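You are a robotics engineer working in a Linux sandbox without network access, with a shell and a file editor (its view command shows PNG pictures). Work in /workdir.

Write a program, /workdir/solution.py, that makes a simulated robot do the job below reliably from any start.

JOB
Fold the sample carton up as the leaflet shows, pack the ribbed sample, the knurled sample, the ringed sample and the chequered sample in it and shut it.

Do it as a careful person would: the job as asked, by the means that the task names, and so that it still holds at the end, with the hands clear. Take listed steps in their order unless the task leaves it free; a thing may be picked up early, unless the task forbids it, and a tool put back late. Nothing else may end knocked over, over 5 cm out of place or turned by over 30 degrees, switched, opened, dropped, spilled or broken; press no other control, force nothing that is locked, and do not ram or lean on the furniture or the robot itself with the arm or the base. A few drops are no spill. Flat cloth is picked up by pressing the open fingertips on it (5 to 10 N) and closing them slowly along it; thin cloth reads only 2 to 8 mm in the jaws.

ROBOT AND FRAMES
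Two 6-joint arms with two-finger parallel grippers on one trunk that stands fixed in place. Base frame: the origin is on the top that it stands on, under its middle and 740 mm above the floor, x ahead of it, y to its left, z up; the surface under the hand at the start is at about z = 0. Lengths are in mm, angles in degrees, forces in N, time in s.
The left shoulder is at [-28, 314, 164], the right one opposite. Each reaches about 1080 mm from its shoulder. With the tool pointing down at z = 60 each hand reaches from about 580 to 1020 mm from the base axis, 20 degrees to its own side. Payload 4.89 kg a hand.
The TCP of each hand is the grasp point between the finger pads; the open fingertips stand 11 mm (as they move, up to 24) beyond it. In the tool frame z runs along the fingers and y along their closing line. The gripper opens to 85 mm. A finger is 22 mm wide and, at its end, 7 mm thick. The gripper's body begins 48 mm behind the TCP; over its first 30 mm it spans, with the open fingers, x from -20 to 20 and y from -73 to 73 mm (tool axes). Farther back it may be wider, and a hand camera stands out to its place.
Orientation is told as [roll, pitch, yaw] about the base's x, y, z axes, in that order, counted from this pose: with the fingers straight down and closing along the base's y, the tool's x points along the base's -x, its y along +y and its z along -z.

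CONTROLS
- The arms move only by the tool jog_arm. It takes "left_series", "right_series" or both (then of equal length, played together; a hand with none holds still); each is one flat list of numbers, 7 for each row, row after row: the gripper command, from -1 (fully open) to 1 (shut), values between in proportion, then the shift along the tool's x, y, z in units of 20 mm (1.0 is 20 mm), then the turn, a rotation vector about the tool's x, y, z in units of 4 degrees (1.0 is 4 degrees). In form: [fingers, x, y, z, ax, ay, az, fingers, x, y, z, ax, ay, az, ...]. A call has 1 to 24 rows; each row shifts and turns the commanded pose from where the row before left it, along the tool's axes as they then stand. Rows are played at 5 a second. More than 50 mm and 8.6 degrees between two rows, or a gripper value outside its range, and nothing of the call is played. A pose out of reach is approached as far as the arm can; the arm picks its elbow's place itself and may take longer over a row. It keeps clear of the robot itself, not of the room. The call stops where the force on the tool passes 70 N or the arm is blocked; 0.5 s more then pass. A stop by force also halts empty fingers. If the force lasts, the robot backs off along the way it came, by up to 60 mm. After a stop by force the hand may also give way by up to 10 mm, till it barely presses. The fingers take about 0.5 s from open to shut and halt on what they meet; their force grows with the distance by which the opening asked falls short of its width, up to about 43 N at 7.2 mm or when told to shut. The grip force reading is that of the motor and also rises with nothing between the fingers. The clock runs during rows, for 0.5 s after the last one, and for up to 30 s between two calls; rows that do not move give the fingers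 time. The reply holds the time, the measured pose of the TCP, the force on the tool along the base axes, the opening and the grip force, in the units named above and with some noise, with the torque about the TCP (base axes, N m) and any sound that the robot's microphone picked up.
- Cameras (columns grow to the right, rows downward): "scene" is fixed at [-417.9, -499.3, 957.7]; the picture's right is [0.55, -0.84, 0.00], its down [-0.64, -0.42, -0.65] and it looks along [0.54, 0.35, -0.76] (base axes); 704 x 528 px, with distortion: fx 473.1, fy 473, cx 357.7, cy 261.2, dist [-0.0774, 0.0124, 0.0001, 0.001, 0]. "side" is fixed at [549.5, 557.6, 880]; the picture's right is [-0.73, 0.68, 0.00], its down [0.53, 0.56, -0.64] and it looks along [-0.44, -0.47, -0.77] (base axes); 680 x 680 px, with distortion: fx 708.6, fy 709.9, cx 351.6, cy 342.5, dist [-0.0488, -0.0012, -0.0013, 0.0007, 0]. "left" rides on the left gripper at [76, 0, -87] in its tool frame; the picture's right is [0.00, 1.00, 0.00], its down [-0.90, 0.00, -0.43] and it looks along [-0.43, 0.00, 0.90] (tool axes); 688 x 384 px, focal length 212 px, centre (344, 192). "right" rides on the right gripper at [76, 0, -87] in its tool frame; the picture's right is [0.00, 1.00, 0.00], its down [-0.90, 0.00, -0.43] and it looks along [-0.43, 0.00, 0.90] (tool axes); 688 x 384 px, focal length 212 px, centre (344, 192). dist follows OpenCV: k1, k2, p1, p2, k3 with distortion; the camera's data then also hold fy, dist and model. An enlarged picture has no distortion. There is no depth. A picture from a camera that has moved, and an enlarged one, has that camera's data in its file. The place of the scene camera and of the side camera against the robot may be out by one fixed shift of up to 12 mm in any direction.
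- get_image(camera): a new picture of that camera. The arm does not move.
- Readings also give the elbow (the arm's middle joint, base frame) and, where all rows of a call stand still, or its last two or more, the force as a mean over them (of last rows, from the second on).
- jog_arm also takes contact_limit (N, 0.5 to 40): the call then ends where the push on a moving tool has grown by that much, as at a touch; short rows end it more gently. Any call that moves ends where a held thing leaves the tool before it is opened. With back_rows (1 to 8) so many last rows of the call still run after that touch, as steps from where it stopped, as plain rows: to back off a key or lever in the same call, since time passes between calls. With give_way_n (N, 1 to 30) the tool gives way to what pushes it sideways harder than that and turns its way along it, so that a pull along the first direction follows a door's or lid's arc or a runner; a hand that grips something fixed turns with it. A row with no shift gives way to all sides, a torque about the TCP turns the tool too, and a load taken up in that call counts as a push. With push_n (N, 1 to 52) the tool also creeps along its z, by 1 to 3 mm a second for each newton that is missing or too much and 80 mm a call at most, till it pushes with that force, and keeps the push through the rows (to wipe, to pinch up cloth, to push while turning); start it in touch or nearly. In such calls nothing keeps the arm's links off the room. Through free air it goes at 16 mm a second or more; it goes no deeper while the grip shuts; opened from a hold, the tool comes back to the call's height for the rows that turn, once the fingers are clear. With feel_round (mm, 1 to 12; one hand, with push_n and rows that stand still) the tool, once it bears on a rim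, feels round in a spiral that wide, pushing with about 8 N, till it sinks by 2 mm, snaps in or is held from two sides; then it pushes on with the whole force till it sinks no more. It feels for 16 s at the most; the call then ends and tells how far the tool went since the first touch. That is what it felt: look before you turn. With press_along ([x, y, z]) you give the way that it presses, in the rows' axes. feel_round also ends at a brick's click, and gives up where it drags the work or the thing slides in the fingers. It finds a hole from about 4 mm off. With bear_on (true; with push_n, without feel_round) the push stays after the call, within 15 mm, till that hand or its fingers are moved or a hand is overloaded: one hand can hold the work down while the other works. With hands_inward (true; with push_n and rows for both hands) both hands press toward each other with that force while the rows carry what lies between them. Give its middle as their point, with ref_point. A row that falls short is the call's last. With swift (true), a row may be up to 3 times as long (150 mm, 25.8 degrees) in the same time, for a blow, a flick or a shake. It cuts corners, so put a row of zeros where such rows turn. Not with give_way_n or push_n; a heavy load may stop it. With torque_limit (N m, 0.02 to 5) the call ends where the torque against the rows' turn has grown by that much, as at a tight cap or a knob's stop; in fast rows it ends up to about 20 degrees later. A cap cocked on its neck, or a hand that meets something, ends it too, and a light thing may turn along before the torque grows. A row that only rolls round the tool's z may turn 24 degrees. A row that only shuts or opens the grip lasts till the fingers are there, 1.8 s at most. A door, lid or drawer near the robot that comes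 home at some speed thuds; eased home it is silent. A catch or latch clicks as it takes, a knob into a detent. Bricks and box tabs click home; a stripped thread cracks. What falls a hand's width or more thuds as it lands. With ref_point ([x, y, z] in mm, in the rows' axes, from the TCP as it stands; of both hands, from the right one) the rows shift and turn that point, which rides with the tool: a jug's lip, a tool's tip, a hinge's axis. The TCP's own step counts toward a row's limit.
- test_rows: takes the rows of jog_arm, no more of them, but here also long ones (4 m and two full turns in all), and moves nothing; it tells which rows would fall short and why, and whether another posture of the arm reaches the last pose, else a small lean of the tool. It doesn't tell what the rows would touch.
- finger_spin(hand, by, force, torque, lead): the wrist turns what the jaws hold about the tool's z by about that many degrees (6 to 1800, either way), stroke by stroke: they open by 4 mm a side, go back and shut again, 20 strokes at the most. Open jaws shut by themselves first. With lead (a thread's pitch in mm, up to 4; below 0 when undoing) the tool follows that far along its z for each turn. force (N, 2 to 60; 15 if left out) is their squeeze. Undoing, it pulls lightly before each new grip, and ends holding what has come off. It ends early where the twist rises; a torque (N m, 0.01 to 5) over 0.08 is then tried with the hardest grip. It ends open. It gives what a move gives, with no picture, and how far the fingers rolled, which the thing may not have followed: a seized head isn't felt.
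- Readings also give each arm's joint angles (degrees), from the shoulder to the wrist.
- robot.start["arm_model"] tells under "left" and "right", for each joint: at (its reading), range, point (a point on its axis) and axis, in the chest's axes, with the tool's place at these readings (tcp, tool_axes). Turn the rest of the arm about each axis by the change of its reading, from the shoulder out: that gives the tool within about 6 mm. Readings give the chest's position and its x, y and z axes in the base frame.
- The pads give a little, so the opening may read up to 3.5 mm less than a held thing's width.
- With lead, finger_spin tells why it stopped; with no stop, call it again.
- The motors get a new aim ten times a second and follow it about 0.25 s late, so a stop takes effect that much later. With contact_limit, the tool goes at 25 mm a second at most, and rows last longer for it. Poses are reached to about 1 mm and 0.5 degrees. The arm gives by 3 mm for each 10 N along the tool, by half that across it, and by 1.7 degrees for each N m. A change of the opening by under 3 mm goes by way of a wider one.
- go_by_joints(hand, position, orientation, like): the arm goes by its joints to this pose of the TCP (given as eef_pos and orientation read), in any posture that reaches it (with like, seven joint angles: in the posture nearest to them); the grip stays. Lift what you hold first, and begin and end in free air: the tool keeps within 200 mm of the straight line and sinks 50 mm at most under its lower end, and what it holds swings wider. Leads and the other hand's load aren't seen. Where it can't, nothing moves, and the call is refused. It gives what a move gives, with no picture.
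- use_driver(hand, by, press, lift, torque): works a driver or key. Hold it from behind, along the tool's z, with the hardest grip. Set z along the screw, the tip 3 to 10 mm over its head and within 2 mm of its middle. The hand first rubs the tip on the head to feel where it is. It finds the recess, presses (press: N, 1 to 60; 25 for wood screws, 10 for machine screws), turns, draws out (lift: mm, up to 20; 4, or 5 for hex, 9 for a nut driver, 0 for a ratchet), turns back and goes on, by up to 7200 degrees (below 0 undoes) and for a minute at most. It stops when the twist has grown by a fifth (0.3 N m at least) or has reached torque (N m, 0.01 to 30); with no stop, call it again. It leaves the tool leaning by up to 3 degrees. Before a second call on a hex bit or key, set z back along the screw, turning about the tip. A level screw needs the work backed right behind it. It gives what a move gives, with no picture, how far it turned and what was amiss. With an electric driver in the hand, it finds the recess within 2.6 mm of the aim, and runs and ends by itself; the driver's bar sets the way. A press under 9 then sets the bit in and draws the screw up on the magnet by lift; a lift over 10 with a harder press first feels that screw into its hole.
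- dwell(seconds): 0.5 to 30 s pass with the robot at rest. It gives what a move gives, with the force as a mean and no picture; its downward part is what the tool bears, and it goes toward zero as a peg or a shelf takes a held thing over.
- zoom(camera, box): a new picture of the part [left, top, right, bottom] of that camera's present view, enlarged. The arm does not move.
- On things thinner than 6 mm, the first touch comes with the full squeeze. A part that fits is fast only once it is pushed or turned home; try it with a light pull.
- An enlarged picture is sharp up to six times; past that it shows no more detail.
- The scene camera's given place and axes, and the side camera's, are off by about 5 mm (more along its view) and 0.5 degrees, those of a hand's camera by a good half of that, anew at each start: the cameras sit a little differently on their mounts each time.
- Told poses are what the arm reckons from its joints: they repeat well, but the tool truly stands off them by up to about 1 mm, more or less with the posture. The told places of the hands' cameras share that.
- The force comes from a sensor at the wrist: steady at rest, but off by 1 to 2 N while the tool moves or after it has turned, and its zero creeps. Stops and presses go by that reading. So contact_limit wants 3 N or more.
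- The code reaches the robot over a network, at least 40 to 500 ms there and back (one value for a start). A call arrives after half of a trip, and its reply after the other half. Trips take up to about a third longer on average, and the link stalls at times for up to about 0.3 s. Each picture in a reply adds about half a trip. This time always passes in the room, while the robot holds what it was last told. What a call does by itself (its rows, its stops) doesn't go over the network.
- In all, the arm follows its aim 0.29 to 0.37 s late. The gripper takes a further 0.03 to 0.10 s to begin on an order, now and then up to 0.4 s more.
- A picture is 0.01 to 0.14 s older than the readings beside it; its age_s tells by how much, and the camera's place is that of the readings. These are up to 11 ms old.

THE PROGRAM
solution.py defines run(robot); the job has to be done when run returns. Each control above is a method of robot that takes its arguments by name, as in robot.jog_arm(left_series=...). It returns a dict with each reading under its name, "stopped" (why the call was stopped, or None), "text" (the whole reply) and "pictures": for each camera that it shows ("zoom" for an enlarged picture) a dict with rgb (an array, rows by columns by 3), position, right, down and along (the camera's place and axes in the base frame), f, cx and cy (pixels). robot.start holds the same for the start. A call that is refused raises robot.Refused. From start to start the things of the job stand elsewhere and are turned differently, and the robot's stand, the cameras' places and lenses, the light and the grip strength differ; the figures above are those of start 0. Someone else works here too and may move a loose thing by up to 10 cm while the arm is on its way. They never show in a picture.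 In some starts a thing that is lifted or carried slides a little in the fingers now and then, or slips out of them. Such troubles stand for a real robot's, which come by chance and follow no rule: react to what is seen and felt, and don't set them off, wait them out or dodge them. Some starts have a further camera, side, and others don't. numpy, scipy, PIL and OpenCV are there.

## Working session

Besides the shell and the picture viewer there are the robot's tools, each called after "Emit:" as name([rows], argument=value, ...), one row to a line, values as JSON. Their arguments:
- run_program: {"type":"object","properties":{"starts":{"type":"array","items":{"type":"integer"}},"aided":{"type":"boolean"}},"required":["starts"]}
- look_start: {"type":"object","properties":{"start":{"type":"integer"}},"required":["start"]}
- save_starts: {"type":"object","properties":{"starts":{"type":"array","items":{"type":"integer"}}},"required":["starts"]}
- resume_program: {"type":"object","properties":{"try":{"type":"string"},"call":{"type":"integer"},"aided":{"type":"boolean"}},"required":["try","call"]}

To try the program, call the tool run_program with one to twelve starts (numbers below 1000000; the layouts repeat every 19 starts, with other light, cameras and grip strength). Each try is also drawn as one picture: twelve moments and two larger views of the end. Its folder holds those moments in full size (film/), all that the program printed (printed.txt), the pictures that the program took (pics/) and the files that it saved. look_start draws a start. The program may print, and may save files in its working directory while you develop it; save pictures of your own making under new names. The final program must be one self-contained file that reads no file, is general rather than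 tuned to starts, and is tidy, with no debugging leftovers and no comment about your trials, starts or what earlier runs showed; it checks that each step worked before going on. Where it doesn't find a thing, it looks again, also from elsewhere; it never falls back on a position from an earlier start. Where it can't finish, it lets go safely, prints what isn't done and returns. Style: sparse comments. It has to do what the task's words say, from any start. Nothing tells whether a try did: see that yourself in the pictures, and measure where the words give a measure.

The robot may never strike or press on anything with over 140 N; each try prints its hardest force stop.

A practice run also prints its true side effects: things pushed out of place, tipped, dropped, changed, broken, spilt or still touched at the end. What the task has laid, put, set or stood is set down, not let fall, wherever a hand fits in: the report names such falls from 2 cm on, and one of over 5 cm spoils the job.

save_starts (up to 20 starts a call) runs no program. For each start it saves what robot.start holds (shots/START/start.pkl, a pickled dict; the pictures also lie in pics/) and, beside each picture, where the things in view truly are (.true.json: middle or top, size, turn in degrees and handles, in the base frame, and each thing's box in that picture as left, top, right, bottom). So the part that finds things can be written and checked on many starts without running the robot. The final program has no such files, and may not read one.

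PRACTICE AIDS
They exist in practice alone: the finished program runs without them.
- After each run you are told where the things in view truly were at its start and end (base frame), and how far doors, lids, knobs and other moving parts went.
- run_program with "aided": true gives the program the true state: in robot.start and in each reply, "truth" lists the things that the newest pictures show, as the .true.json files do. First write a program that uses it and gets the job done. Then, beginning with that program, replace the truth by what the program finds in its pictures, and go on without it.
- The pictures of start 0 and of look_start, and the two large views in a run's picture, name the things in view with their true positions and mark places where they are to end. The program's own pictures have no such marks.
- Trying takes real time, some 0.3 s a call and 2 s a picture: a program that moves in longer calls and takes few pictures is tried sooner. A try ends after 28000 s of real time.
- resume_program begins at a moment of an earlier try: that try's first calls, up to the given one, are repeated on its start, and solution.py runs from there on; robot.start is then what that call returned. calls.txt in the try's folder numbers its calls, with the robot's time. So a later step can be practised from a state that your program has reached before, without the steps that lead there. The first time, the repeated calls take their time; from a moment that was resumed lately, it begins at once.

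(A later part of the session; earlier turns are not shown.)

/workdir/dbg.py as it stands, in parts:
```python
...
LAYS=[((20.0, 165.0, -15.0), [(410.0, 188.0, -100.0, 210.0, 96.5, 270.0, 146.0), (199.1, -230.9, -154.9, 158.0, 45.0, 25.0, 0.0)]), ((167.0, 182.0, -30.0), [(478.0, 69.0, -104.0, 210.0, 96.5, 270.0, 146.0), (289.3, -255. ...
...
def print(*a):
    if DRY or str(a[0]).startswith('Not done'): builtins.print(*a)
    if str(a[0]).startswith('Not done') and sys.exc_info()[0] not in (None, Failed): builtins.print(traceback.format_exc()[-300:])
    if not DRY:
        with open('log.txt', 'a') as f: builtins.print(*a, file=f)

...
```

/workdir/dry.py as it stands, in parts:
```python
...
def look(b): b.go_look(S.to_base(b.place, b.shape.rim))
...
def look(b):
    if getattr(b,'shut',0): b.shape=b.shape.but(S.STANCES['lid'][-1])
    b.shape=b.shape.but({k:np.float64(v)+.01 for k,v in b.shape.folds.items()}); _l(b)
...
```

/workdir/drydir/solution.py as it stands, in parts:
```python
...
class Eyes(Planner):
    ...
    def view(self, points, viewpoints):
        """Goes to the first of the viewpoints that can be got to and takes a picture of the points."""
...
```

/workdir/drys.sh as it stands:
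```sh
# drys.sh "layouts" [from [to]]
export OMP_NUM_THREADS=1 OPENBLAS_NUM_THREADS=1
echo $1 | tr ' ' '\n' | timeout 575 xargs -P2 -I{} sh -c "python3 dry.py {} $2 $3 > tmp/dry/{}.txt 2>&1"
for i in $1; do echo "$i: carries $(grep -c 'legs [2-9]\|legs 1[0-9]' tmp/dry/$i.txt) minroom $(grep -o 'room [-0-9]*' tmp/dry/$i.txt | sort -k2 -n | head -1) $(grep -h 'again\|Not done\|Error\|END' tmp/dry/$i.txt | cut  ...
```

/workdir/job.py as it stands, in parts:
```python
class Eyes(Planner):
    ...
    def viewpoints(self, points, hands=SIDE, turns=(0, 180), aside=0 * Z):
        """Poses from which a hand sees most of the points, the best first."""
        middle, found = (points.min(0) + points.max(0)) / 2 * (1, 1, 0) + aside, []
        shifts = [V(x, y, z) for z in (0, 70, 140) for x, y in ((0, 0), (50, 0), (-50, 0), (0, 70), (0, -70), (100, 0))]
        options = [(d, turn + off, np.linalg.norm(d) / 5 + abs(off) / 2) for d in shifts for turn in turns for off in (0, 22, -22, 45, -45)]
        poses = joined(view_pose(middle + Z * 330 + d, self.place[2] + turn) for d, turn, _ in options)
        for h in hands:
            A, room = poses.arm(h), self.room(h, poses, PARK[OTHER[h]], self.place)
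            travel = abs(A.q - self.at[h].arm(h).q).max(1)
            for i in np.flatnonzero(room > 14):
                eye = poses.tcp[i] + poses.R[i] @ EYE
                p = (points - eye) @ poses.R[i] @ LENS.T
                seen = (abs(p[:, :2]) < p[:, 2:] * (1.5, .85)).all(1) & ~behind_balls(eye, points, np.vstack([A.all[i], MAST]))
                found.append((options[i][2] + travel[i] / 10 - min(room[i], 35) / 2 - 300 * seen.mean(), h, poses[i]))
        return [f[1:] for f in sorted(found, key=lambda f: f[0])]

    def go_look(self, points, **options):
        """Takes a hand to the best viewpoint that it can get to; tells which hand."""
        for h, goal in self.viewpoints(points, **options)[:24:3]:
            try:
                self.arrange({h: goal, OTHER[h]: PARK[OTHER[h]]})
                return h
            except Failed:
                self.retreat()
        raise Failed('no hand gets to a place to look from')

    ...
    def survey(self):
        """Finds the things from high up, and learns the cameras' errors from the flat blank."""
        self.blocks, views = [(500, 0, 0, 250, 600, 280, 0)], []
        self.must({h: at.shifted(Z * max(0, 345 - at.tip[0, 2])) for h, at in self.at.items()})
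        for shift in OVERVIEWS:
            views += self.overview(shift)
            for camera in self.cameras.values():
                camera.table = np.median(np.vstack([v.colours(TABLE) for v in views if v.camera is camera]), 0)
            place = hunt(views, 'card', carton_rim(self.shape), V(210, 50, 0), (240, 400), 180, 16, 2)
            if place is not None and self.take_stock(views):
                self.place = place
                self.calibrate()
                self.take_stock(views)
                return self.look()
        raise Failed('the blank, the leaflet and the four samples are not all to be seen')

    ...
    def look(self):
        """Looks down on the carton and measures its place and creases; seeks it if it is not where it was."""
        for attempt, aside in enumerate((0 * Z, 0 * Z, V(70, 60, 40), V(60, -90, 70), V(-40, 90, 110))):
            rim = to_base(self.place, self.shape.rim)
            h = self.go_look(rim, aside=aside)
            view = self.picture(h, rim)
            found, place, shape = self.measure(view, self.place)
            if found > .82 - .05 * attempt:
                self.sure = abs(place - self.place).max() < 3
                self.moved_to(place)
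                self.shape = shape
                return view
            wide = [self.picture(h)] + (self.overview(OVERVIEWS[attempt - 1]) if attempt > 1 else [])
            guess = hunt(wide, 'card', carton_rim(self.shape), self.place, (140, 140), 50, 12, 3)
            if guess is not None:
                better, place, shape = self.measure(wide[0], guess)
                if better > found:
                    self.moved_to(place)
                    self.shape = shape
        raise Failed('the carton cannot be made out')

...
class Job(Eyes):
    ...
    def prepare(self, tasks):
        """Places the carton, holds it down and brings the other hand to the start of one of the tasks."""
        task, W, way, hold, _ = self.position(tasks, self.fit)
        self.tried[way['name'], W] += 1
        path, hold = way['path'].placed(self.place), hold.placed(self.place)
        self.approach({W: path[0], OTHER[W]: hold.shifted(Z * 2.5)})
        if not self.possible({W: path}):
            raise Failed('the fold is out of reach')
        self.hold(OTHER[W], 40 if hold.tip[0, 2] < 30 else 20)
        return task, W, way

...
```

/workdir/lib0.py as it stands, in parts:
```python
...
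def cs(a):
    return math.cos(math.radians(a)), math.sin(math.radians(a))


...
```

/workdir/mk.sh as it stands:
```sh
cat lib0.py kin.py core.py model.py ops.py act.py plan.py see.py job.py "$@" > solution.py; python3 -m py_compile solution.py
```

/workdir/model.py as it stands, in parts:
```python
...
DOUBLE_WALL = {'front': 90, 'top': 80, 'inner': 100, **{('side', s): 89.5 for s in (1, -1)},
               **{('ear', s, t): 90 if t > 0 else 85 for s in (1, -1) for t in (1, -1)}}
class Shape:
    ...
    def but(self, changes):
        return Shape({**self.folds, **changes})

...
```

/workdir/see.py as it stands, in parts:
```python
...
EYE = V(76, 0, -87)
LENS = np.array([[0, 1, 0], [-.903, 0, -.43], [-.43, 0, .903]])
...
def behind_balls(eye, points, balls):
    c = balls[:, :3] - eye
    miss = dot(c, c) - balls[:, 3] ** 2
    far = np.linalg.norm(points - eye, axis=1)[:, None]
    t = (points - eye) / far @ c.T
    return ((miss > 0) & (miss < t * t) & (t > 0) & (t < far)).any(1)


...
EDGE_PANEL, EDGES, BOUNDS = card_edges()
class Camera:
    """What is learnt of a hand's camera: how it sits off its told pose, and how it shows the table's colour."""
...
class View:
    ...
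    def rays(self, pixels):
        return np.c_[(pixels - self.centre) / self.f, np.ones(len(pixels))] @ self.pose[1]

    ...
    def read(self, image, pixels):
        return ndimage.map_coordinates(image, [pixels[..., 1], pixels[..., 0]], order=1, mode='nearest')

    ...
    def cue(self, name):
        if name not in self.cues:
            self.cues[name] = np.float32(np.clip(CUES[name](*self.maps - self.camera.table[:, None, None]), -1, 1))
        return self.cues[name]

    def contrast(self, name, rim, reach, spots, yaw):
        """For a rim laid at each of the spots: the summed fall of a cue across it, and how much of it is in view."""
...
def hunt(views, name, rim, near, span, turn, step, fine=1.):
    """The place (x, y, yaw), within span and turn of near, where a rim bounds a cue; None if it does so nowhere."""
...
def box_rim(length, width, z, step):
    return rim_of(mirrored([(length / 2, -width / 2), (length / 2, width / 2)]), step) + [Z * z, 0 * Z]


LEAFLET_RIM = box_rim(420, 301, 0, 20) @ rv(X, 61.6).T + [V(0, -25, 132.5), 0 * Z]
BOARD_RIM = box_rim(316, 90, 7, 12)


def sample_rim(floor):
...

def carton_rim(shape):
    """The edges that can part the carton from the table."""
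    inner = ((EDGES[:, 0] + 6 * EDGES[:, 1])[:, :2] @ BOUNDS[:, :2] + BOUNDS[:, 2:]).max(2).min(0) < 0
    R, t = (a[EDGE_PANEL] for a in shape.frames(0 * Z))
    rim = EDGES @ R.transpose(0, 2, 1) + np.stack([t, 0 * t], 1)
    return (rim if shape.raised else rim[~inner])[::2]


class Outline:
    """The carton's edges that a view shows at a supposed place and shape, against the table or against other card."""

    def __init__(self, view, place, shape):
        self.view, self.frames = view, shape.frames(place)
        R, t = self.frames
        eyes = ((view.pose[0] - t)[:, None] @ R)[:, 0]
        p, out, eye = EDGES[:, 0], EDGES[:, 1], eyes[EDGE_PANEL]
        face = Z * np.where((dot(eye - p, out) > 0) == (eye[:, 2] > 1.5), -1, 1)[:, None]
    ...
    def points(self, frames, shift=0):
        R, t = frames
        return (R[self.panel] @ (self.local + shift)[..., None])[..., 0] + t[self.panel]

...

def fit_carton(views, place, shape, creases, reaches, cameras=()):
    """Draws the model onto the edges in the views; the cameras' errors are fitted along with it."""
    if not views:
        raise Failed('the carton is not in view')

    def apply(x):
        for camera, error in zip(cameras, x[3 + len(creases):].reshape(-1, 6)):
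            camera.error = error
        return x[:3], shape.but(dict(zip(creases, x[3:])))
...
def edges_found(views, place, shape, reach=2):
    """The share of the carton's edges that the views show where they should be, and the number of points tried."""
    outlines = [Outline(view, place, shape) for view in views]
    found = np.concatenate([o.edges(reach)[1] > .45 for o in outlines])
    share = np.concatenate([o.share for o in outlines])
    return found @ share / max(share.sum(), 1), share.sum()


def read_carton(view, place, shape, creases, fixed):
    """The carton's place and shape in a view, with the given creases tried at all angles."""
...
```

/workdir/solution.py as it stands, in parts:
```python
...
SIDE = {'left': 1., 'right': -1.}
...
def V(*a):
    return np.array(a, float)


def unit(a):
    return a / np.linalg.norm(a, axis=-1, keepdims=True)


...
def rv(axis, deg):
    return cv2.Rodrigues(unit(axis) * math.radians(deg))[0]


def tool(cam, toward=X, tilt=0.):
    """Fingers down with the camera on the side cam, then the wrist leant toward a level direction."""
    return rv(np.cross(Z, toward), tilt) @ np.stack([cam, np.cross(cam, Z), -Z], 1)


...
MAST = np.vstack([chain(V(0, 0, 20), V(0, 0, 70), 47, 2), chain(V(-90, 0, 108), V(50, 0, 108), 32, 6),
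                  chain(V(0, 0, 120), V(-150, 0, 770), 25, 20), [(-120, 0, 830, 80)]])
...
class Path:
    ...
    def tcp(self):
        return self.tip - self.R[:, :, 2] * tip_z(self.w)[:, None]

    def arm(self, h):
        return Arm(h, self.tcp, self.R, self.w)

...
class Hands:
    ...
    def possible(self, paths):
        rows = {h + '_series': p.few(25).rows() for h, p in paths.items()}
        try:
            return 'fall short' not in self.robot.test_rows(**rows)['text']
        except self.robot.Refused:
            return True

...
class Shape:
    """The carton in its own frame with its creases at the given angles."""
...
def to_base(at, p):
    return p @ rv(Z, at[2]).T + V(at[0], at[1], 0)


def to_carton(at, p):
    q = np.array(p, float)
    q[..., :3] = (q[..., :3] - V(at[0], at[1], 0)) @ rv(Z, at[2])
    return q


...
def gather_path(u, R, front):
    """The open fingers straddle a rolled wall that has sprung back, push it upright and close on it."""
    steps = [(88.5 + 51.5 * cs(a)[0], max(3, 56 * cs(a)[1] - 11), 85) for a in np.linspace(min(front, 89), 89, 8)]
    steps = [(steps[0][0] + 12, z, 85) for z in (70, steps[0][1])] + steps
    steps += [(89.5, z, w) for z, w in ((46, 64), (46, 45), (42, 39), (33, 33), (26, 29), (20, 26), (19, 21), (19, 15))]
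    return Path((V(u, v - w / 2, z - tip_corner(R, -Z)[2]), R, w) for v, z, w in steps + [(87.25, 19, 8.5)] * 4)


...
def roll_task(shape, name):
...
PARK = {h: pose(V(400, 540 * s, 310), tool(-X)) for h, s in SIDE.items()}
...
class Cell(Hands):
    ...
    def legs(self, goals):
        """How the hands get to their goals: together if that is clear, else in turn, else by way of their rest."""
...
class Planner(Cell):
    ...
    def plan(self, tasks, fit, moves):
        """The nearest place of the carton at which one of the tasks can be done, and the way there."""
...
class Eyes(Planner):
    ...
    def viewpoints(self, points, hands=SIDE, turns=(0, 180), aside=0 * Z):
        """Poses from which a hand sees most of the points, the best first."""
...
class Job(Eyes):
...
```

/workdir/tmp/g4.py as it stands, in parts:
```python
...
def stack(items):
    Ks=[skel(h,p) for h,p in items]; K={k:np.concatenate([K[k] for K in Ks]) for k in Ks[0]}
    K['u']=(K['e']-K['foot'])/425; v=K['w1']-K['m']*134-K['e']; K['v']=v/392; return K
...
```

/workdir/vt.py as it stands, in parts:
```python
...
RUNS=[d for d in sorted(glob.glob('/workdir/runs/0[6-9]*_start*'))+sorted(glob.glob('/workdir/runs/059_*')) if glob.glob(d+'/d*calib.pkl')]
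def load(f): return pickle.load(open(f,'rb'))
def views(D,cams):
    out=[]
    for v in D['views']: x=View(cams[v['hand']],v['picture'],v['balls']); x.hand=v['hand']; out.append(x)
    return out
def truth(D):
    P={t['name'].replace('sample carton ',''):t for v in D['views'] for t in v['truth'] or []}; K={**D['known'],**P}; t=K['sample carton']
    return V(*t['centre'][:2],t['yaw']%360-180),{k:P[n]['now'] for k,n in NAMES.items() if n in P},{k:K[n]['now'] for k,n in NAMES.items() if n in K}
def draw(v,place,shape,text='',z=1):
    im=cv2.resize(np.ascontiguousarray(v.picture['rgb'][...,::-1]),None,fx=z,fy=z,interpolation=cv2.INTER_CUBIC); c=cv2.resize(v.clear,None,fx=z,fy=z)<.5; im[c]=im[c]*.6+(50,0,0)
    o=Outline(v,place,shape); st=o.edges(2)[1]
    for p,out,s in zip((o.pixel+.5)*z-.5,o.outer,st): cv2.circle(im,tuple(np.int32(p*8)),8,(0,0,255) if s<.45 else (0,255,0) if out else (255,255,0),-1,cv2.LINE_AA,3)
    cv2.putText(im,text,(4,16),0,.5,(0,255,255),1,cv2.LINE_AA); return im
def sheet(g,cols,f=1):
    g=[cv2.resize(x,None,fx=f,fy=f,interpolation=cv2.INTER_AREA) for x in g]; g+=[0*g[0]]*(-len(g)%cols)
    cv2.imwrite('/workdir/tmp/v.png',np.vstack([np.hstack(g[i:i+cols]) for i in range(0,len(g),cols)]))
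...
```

```bash
cd /workdir; grep -B2 -A3 " look . 0.2" runs/062_start*/log.txt | cut -c15-175 | sed -E 's/ Fmax.*//'; cat > tmp/d8.py <<'E'
import sys,pickle,numpy as np
sys.path.insert(0,'/workdir')
from solution import *
import solution as S
b=Job.__new__(Job); b.shape=Shape({}); b.wary=0
for lay,(pl_,blocks) in enumerate(LAYS):
    b.place=V(*pl_); b.blocks=blocks; b.at=dict(PARK); rim=to_base(b.place,b.shape.rim)
    print(lay,[[len(b.viewpoints(rim,hands=[h],turns=t)) for t in ((0,),(90,270),(180,))] for h in SIDE])
E
sh mk.sh dbg.py; python3 tmp/d8.py
```

```text
65/log.txt-[87 t178] plan ('side', -1) left [ 81.6 181.6  12.8] cost 0 room 18 legs 1 cpu 0
65/log.txt-[102 t206]   bear [ 2.9 -0.3 -0.4] 16 N
65/log.txt:[111 t236] look l 0.29 [ 90.7 184.2   8.6] moved [ 9.  3. -4.] err [-16.3  -6.8   8.6] ls=65/87 lfe=0 lbe=12/-13 rs=86/69 rfe=55/-10 rbe=-13/-4
65/log.txt:[115 t242] look l 0.27 [ 89.6 185.7   8.7] moved [ 8.  4. -4.] err [-17.4  -5.3   8.7] ls=64/87 lfe=-1 lbe=13/-13 rs=87/69 rfe=-32/-10 rbe=-11/-4
65/log.txt:[119 t249] look l 0.26 [ 85.9 189.9  10.4] moved [ 4.  8. -2.] err [-21.1  -1.1  10.4] ls=56/87 lfe=1/1 lbe=60/-13 rs=103/69 rfe=47/-10 rbe=-12/-4 Fma
65/log.txt:[130 t268] look l 0.24 [ 88.1 186.3   9.7] moved [ 7.  5. -3.] err [-18.9  -4.7   9.7] ls=65/87 lfe=16 lbe=33/-13 rs=86/69 rfe=92 rbe=-13/-4
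65/log.txt-[143 t289] look l 0.97 [107.5 191.1  -0.1] moved [ 26.   9. -13.] err [ 0.5  0.1 -0.1] ls=87/87 lfe=1/1 lbe=-14/-13 rs=69/69 rfe=-10/-10 rbe=-4/-4 Fma
65/log.txt-[143 t289] plan ('side', -1) left [107.5 191.1  -0.1] cost 0 room 18 legs 1 cpu 0
65/log.txt-[162 t339] look l 0.96 [108.7 190.4   0.2] moved [ 1. -1.  0.] err [-0.3  0.4  0.2] ls=87/87 lfe=0/1 lbe=-13/-13 rs=89/88 rfe=-18 rbe=-15/-15
```

```bash
cd /workdir; tail -19 log.txt; rm log.txt; ls runs/062_start65/pics | grep png | tr '\n' ' ' | cut -c1-900; cat runs/062_start65/pics/$(ls runs/062_start65/pics | grep json | sed -n 30p) | head -c 600
```

```text
0 [[48, 112, 79], [0, 18, 34]]
1 [[82, 177, 90], [3, 68, 63]]
2 [[68, 134, 84], [0, 24, 41]]
3 [[55, 137, 89], [5, 33, 35]]
4 [[79, 155, 85], [1, 20, 14]]
5 [[74, 166, 90], [9, 69, 61]]
6 [[81, 171, 90], [43, 134, 90]]
7 [[67, 134, 87], [0, 0, 4]]
8 [[89, 161, 84], [8, 40, 30]]
9 [[68, 137, 87], [0, 28, 44]]
10 [[78, 156, 89], [1, 34, 33]]
11 [[74, 159, 89], [1, 30, 36]]
12 [[64, 142, 89], [2, 37, 44]]
13 [[53, 122, 86], [3, 36, 42]]
14 [[62, 130, 88], [0, 13, 15]]
15 [[84, 171, 90], [13, 81, 68]]
16 [[84, 159, 89], [9, 60, 46]]
17 [[90, 151, 80], [9, 25, 15]]
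18 [[68, 144, 88], [2, 29, 18]]
000_left.png 000_right.png 000_scene.png 000_side.png 006_left.png 007_right.png 011_left.png 012_right.png 017_zoom.png 021_zoom.png 026_zoom.png 031_zoom.png 042_zoom.png 046_zoom.png 049_zoom.png 055_left.png 065_zoom.png 071_left.png 072_right.png 096_zoom.png 100_left.png 110_zoom.png 115_left.png 116_right.png 138_zoom.png 139_left.png 143_zoom.png 144_left.png 147_zoom.png 148_left.png 153_left.png 154_right.png 155_left.png 156_right.png 159_zoom.png 160_left.png 164_left.png 165_right.png 168_left.png 169_right.png 173_zoom.png 178_left.png 179_right.png 195_zoom.png 202_left.png 203_right.png 216_zoom.png 220_left.png 230_zoom.png 234_right.png 235_left.png 253_zoom.png 257_left.png 265_zoom.png 269_left.png 277_zoom.png 282_left.png 283_right.png 296_zoom.png 299_left.png 310_zoom.png 313_left.png 322_zoom.png 326_left.png 327_right.png 340_zoom.png 343_right.png 344_left.png 
{"position": [177.2, 169.8, 370.5], "right": [0.2218, -0.9751, 0.004], "down": [-0.9406, -0.2128, 0.2645], "along": [-0.2571, -0.0625, -0.9643], "f": 212.2, "cx": 344.0, "cy": 192.0, "age_s": 0.095}
```

```bash
cd /workdir; cat > tmp/h1.py <<'E'
import sys; sys.path.insert(0,'/workdir')
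from vt import *
import json
from PIL import Image
D=load('/workdir/runs/062_start65/d111_look.pkl')
cams={h:Camera() for h in SIDE}
for h,(e,t) in D['cams'].items(): cams[h].error,cams[h].table=e,t
def pic(n):
    p=json.load(open(f'/workdir/runs/062_start65/pics/{n}.json')); p['rgb']=np.array(Image.open(f'/workdir/runs/062_start65/pics/{n}.png').convert('RGB')); return p
v=View(cams['left'],pic('139_left'),D['views'][0]['balls']); z=views(D,cams)[0]
shape=Shape(D['folds']); tp,tf,ta=truth(D); print(D['place'],tp,D['folds'])
rim=carton_rim(shape); print(len(rim))
for w in (v,z):
  for step in (12,6,3):
    t,s=w.contrast('card',rim,.7*step,V(*tp[:2],0)[None],tp[2]); print(step,t,s,t/s)
  print(hunt([w],'card',rim,D['place'],(140,140),50,12,3))
g=[draw(v,tp,Shape(ta)),cv2.cvtColor(np.uint8((v.cue('card')+1)*127),cv2.COLOR_GRAY2BGR)]
sheet(g,2)
E
python3 tmp/h1.py
```

```text
[ 81.6 181.6  12.8] [107. 191.   0.] {('side', 1): np.float64(87.93456094734337), ('ear', 1, 1): np.float64(0.8530597870777061), ('ear', 1, -1): np.float64(-14.019151468784894), ('side', -1): 87, ('ear', -1, 1): -13, ('ear', -1, -1): -13}
708
12 [225.] [615.] [0.4]
6 [219.3] [616.] [0.4]
3 [208.2] [617.] [0.3]
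None
12 [220.4] [614.] [0.4]
6 [218.2] [621.] [0.4]
3 [200.1] [623.] [0.3]
None
```

View /workdir/tmp/v.png

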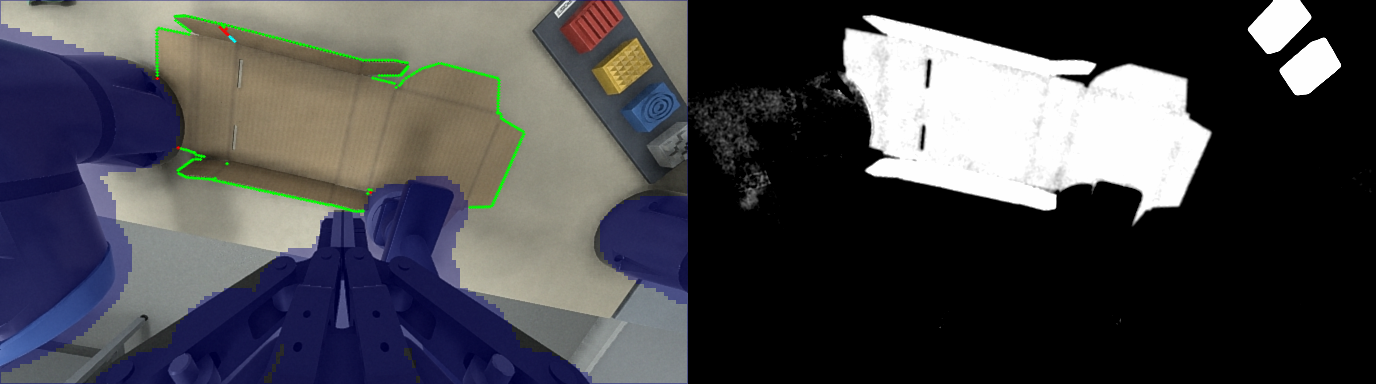

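```bash
cd /workdir; python3 - <<'E'
def sub(f,a,b):
    s=open(f).read(); assert s.count(a)==1,(f,a,s.count(a)); open(f,'w').write(s.replace(a,b))
s=open('see.py').read()
i=s.index('def carton_rim(shape):'); j=s.index('class Outline:')
s=s[:i]+s[j:]
s=s.replace('''BOARD_RIM = box_rim(316, 90, 7, 12)
''','''BOARD_RIM = box_rim(316, 90, 7, 12)
BLANK_RIM = EDGES[((EDGES[:, 0] + 6 * EDGES[:, 1])[:, :2] @ BOUNDS[:, :2] + BOUNDS[:, 2:]).max(2).min(0) > 0][::2]
''')
s=s.replace('''def fit_carton(''','''def silhouette(view, place, shape):
    """The edges that would part the carton from the table in a view, as a rim in the carton's frame."""
    o = Outline(view, place, shape)
    a, b = (view.rays(o.pixel + o.normal * k) for k in (0, 1))
    out = unit(a / a[:, 2:] - b / b[:, 2:]) @ rv(Z, place[2])
    return np.stack([to_carton(place, o.points(o.frames)), out], 1)[o.outer]


def fit_carton(''')
open('see.py','w').write(s)
sub('job.py',"hunt(views, 'card', carton_rim(self.shape), V(210","hunt(views, 'card', BLANK_RIM, V(210")
sub('job.py',"hunt(wide, 'card', carton_rim(self.shape), self.place","hunt(wide, 'card', silhouette(wide[0], self.place, self.shape), self.place")
sub('job.py',"""        for h, goal in self.viewpoints(points, **options)[:24:3]:
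""","""        found = self.viewpoints(points, **options)
        for h, goal in found[:12:3] + found[12::1 + len(found) // 9]:
""")
sub('job.py',"(0, 70), (0, -70), (100, 0))]","(0, 70), (0, -70), (100, 0), (100, -110))]")
sub('job.py',"""        if not self.possible({W: path}):
""","""        if not self.possible({W: path}):
            self.tried[way['name'], W] += 1
""")
E
cat tmp/v3.py | head -30; cat > tmp/d8.py <<'E'
import sys,pickle,numpy as np,builtins
sys.path.insert(0,'/workdir')
from solution import *
print=builtins.print
b=Job.__new__(Job); b.shape=Shape({}); b.wary=0; b.loaded=None
for lay,(pl_,blocks) in enumerate(LAYS):
    b.place=V(*pl_); b.blocks=blocks; b.at=dict(PARK); rim=to_base(b.place,b.shape.rim); out=[]
    for t in ((0,),(90,270),(180,)):
        found=b.viewpoints(rim,hands=['right'],turns=t); r='-'
        for k,(h,goal) in enumerate(found[:12:3] + found[12::1 + len(found) // 9]):
            try: b.legs({h:goal,'left':PARK['left']})
            except Failed: continue
            A=goal.arm(h); eye=goal.tcp[0]+goal.R[0]@EYE; p=(rim-eye)@goal.R[0]@LENS.T
            r=k,round(((abs(p[:, :2]) < p[:, 2:] * (1.5, .85)).all(1) & ~behind_balls(eye, rim, np.vstack([A.all[0], MAST]))).mean(),2); break
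        out.append((len(found),r))
    print(lay,str(out).replace('np.float64',''))
E
sh mk.sh dbg.py; python3 tmp/d8.py
```

```text
exec(open('/workdir/vt.py').read())
import multiprocessing as mp
E=pickle.load(open('tmp/cams.pkl','rb'))
def one(f):
    d=os.path.dirname(f); cams={h:Camera() for h in SIDE}
    for h in SIDE: cams[h].error,cams[h].table=E[d][h]
    D=load(f); v=views(D,cams)[0]; tp,tf,kf=truth(D); t0=time.process_time()
    la=D['folds'].get('inner',0)>95 and D['folds'].get('top',0)>75; p,s=read_carton(v,D['place'],Shape(D['folds']).but(DOUBLE_WALL if la else {}),D['more']['creases'],DOUBLE_WALL if la else ()); q,n=edges_found([v],p,s)
    return dict(f=f,p=p,folds=s.folds,q=q,tp=tp,tf=tf,kf=kf,cr=D['more']['creases'],t=time.process_time()-t0,p0=D['place'],n=n)
if __name__=='__main__':
    fs=[f for d in RUNS if sys.argv[1] in d for f in sorted(glob.glob(d+'/d*look.pkl'))]
    with mp.Pool(2) as P: R=P.map(one,fs,4)
    pickle.dump(R,open('tmp/looks.pkl','wb'))
0 [(6, (0, (0.83))), (39, (0, (0.83))), (49, (0, (0.78)))]
1 [(18, (0, (0.88))), (98, (0, (0.92))), (78, (0, (0.9)))]
2 [(7, (0, (0.93))), (45, (0, (0.86))), (56, (0, (0.86)))]
3 [(18, (0, (0.89))), (55, (0, (0.85))), (50, (0, (0.88)))]
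4 [(7, (0, (0.95))), (35, (0, (0.95))), (29, (0, (0.95)))]
5 [(24, (0, (0.94))), (99, (0, (0.98))), (76, (0, (0.99)))]
6 [(55, (0, (1.0))), (161, (0, (0.96))), (105, (0, (1.0)))]
7 [(2, (0, (0.86))), (17, (0, (0.84))), (19, (0, (0.85)))]
8 [(20, (0, (0.95))), (61, (0, (0.99))), (45, (0, (1.0)))]
9 [(8, (0, (0.92))), (53, (0, (0.9))), (59, (0, (0.88)))]
10 [(10, (0, (0.93))), (56, (0, (0.92))), (48, (0, (0.93)))]
11 [(7, (0, (0.9))), (51, (0, (0.9))), (51, (0, (0.91)))]
12 [(11, (0, (0.91))), (58, (0, (0.93))), (59, (0, (0.91)))]
13 [(14, (0, (0.89))), (56, (0, (0.88))), (57, (0, (0.84)))]
14 [(4, (0, (0.92))), (28, (0, (0.89))), (30, (0, (0.85)))]
15 [(28, (0, (1.0))), (111, (0, (0.99))), (83, (0, (0.99)))]
16 [(18, (0, (0.98))), (81, (0, (0.97))), (61, (0, (0.97)))]
17 [(18, (0, (0.99))), (43, (0, (0.99))), (30, (0, (1.0)))]
18 [(11, (0, (0.92))), (44, (0, (0.92))), (33, (0, (0.92)))]
```

```bash
cd /workdir; cat > tmp/h2.py <<'E'
exec(open('/workdir/vt.py').read())
import multiprocessing as mp
E=pickle.load(open('tmp/cams.pkl','rb'))
def one(a):
    k,f=a; rng=np.random.default_rng(k)
    d=os.path.dirname(f); cams={h:Camera() for h in SIDE}
    for h in SIDE: cams[h].error,cams[h].table=E[d][h]
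    D=load(f); v=views(D,cams)[0]; tp,tf,kf=truth(D)
    la=D['folds'].get('inner',0)>95 and D['folds'].get('top',0)>75; shape=Shape(D['folds']).but(DOUBLE_WALL if la else {})
    prior=tp+V(*cs(rng.uniform(0,360)),0)*rng.uniform(25,100)+(0,0,rng.uniform(-25,25))
    g=hunt([v],'card',silhouette(v,prior,shape),prior,(140,140),50,12,3)
    if g is None: return f,None,len(shape.raised)
    p,s=read_carton(v,g,shape,D['more']['creases'],DOUBLE_WALL if la else ()); q,n=edges_found([v],p,s)
    return f,(g-tp,p-tp,q),len(shape.raised)
if __name__=='__main__':
    fs=[f for d in RUNS if '060' in d for f in sorted(glob.glob(d+'/d*look.pkl'))][::2]
    with mp.Pool(2) as P: R=P.map(one,list(enumerate(fs)),4)
    bad=[r for r in R if r[1] is None or abs(r[1][1]).max()>4 or r[1][2]<.8]
    print(len(R),len(bad)); [print(r[0][14:],*r[1:]) for r in bad]
    print(np.percentile([abs(r[1][0]) for r in R if r[1]],[50,95],axis=0))
E
OMP_NUM_THREADS=1 python3 tmp/h2.py
```

```text
165 13
060_start39/d400_look.pkl (array([ 1.8,  0.4, -0.4]), array([ 1.5,  0.3, -0.3]), np.float64(0.7405455887465474)) 14
060_start43/d469_look.pkl (array([17.3,  3.7,  0.9]), array([14.8,  2.2, -0.5]), np.float64(0.4889109914181716)) 14
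060_start43/d551_look.pkl (array([  0.8, -23.3,  -0.6]), array([  0.6, -21.7,  -0.7]), np.float64(0.869876877674201)) 14
060_start44/d330_look.pkl (array([-10.5,  25.1,   1.2]), array([-10.2,  30.9,   0.1]), np.float64(0.5974327793306334)) 12
060_start44/d464_look.pkl (array([-3.5, 27. , -0.8]), array([-2.9, 31.2, -0.1]), np.float64(0.6639800512109695)) 14
060_start44/d505_look.pkl (array([-42.5,  51. ,   4.1]), array([-34.1,  51.3,   2.6]), np.float64(0.4916080492025882)) 14
060_start48/d272_look.pkl (array([-11.6,  24.2,  -0.1]), array([-10.8,  26.2,  -0. ]), np.float64(0.5574089739898256)) 9
060_start48/d346_look.pkl (array([-11.5,  26.9,   1.2]), array([-8. , 32. ,  0.8]), np.float64(0.6390881545431824)) 12
060_start48/d372_look.pkl (array([-12.4,  25.2,   0.4]), array([-8.4, 30. ,  0.3]), np.float64(0.6667330456025613)) 14
060_start48/d389_look.pkl (array([-12.7,  24.6,  -0.2]), array([-9.3, 29.1,  0.6]), np.float64(0.7021620496296889)) 14
060_start48/d397_look.pkl (array([-7.4, 23.6,  2.2]), array([-8.9, 29.7,  0.3]), np.float64(0.6911457547159843)) 14
060_start48/d405_look.pkl (array([-11.9,  24.7,  -0.2]), array([-8.6, 29.7,  0.4]), np.float64(0.6894329307846921)) 14
060_start54/d391_look.pkl (array([12.3, -2.5,  0.2]), array([-0.1,  0. , -0.2]), np.float64(0.7983555528322627)) 14
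[[ 1.2  1.   0.4]
 [12.2 23.9  1.3]]
```

```bash
cd /workdir; sh mk.sh dbg.py; sh drys.sh "1 6" 4; cat > tmp/d9.py <<'E'
import sys,pickle,numpy as np,builtins
sys.path.insert(0,'/workdir')
from solution import *
print=builtins.print
import solution as S; S.log=lambda *a:None
for lay in (1,6,7):
  st,r=pickle.load(open(f'/workdir/tmp/dry/{lay}_5.pkl','rb'))
  for f in (dict(front=45.,top=49.,inner=65.),dict(front=86.,top=70.,inner=100.)):
    b=Job.__new__(Job); b.__dict__.update(st); b.shape=b.shape.but({k:np.float64(v) for k,v in f.items()})
    t=roll_task(b.shape,'front'); how,way=b.plan([t],b.fit,0)
    print(lay,b.place,way[-1],how[1],how[3].tip,how[3].R[0,:,2],how[4])
print(np.c_[t.ways[0]['path'].tip,t.ways[0]['path'].w].T)
print(np.c_[gather_path(0,tool(X),45).tip,gather_path(0,tool(X),45).w].T)
E
python3 tmp/d9.py
```

```text
1: carries 4 minroom room 12  1 END 743|
6: carries 4 minroom room 14  1 END 850|
1 [187. 162. -75.] [187. 162. -75.] right [[ -40. -200.    3.]] [ 0.  0. -1.] 25.026412963867188
1 [187. 162. -75.] [187. 162. -75.] right [[ -40. -200.    3.]] [ 0.  0. -1.] 25.026412963867188
6 [110. 144. -46.] [110. 144. -46.] right [[-45.    0.    4.7]] [ 0.   0.3 -1. ] 27.134056091308594
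6 [110. 144. -46.] [110. 144. -46.] right [[-45.    0.    4.7]] [ 0.   0.3 -1. ] 27.10614013671875
7 [ 53.7 145.  -99. ] [ 73.7 145.  -99. ] right [[-45.  -30.    6.2]] [-0.2  0.2 -1. ] 15.142158462645185
7 [ 53.7 145.  -99. ] [ 73.7 145.  -99. ] right [[-45.  -30.    6.2]] [-0.2  0.2 -1. ] 15.142158462645185
[[ 0.   0.   0.   0.   0.   0.   0.   0.   0.   0.   0.   0.   0.   0.   0.   0.   0.   0.   0.   0.   0.   0. ]
 [61.6 61.6 49.6 49.2 48.8 48.4 48.1 47.7 47.3 46.9 57.5 67.  70.  73.  75.  76.5 79.  82.  83.  83.  83.  83. ]
 [70.  44.9 44.9 44.9 44.9 44.9 45.  45.  45.  45.  46.  46.  42.  33.  26.  20.  19.  19.  19.  19.  19.  19. ]
 [85.  85.  85.  85.  85.  85.  85.  85.  85.  85.  64.  45.  39.  33.  29.  26.  21.  15.   8.5  8.5  8.5  8.5]]
[[ 0.   0.   0.   0.   0.   0.   0.   0.   0.   0.   0.   0.   0.   0.   0.   0.   0.   0.   0.   0.   0.   0. ]
 [94.4 94.4 82.4 78.2 73.6 68.7 63.5 58.1 52.5 46.9 57.5 67.  70.  73.  75.  76.5 79.  82.  83.  83.  83.  83. ]
 [70.  28.6 28.6 32.7 36.3 39.3 41.7 43.4 44.5 45.  46.  46.  42.  33.  26.  20.  19.  19.  19.  19.  19.  19. ]
 [85.  85.  85.  85.  85.  85.  85.  85.  85.  85.  64.  45.  39.  33.  29.  26.  21.  15.   8.5  8.5  8.5  8.5]]
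```

```bash
cd /workdir; wc -l solution.py
```

```text
1844 solution.py
```

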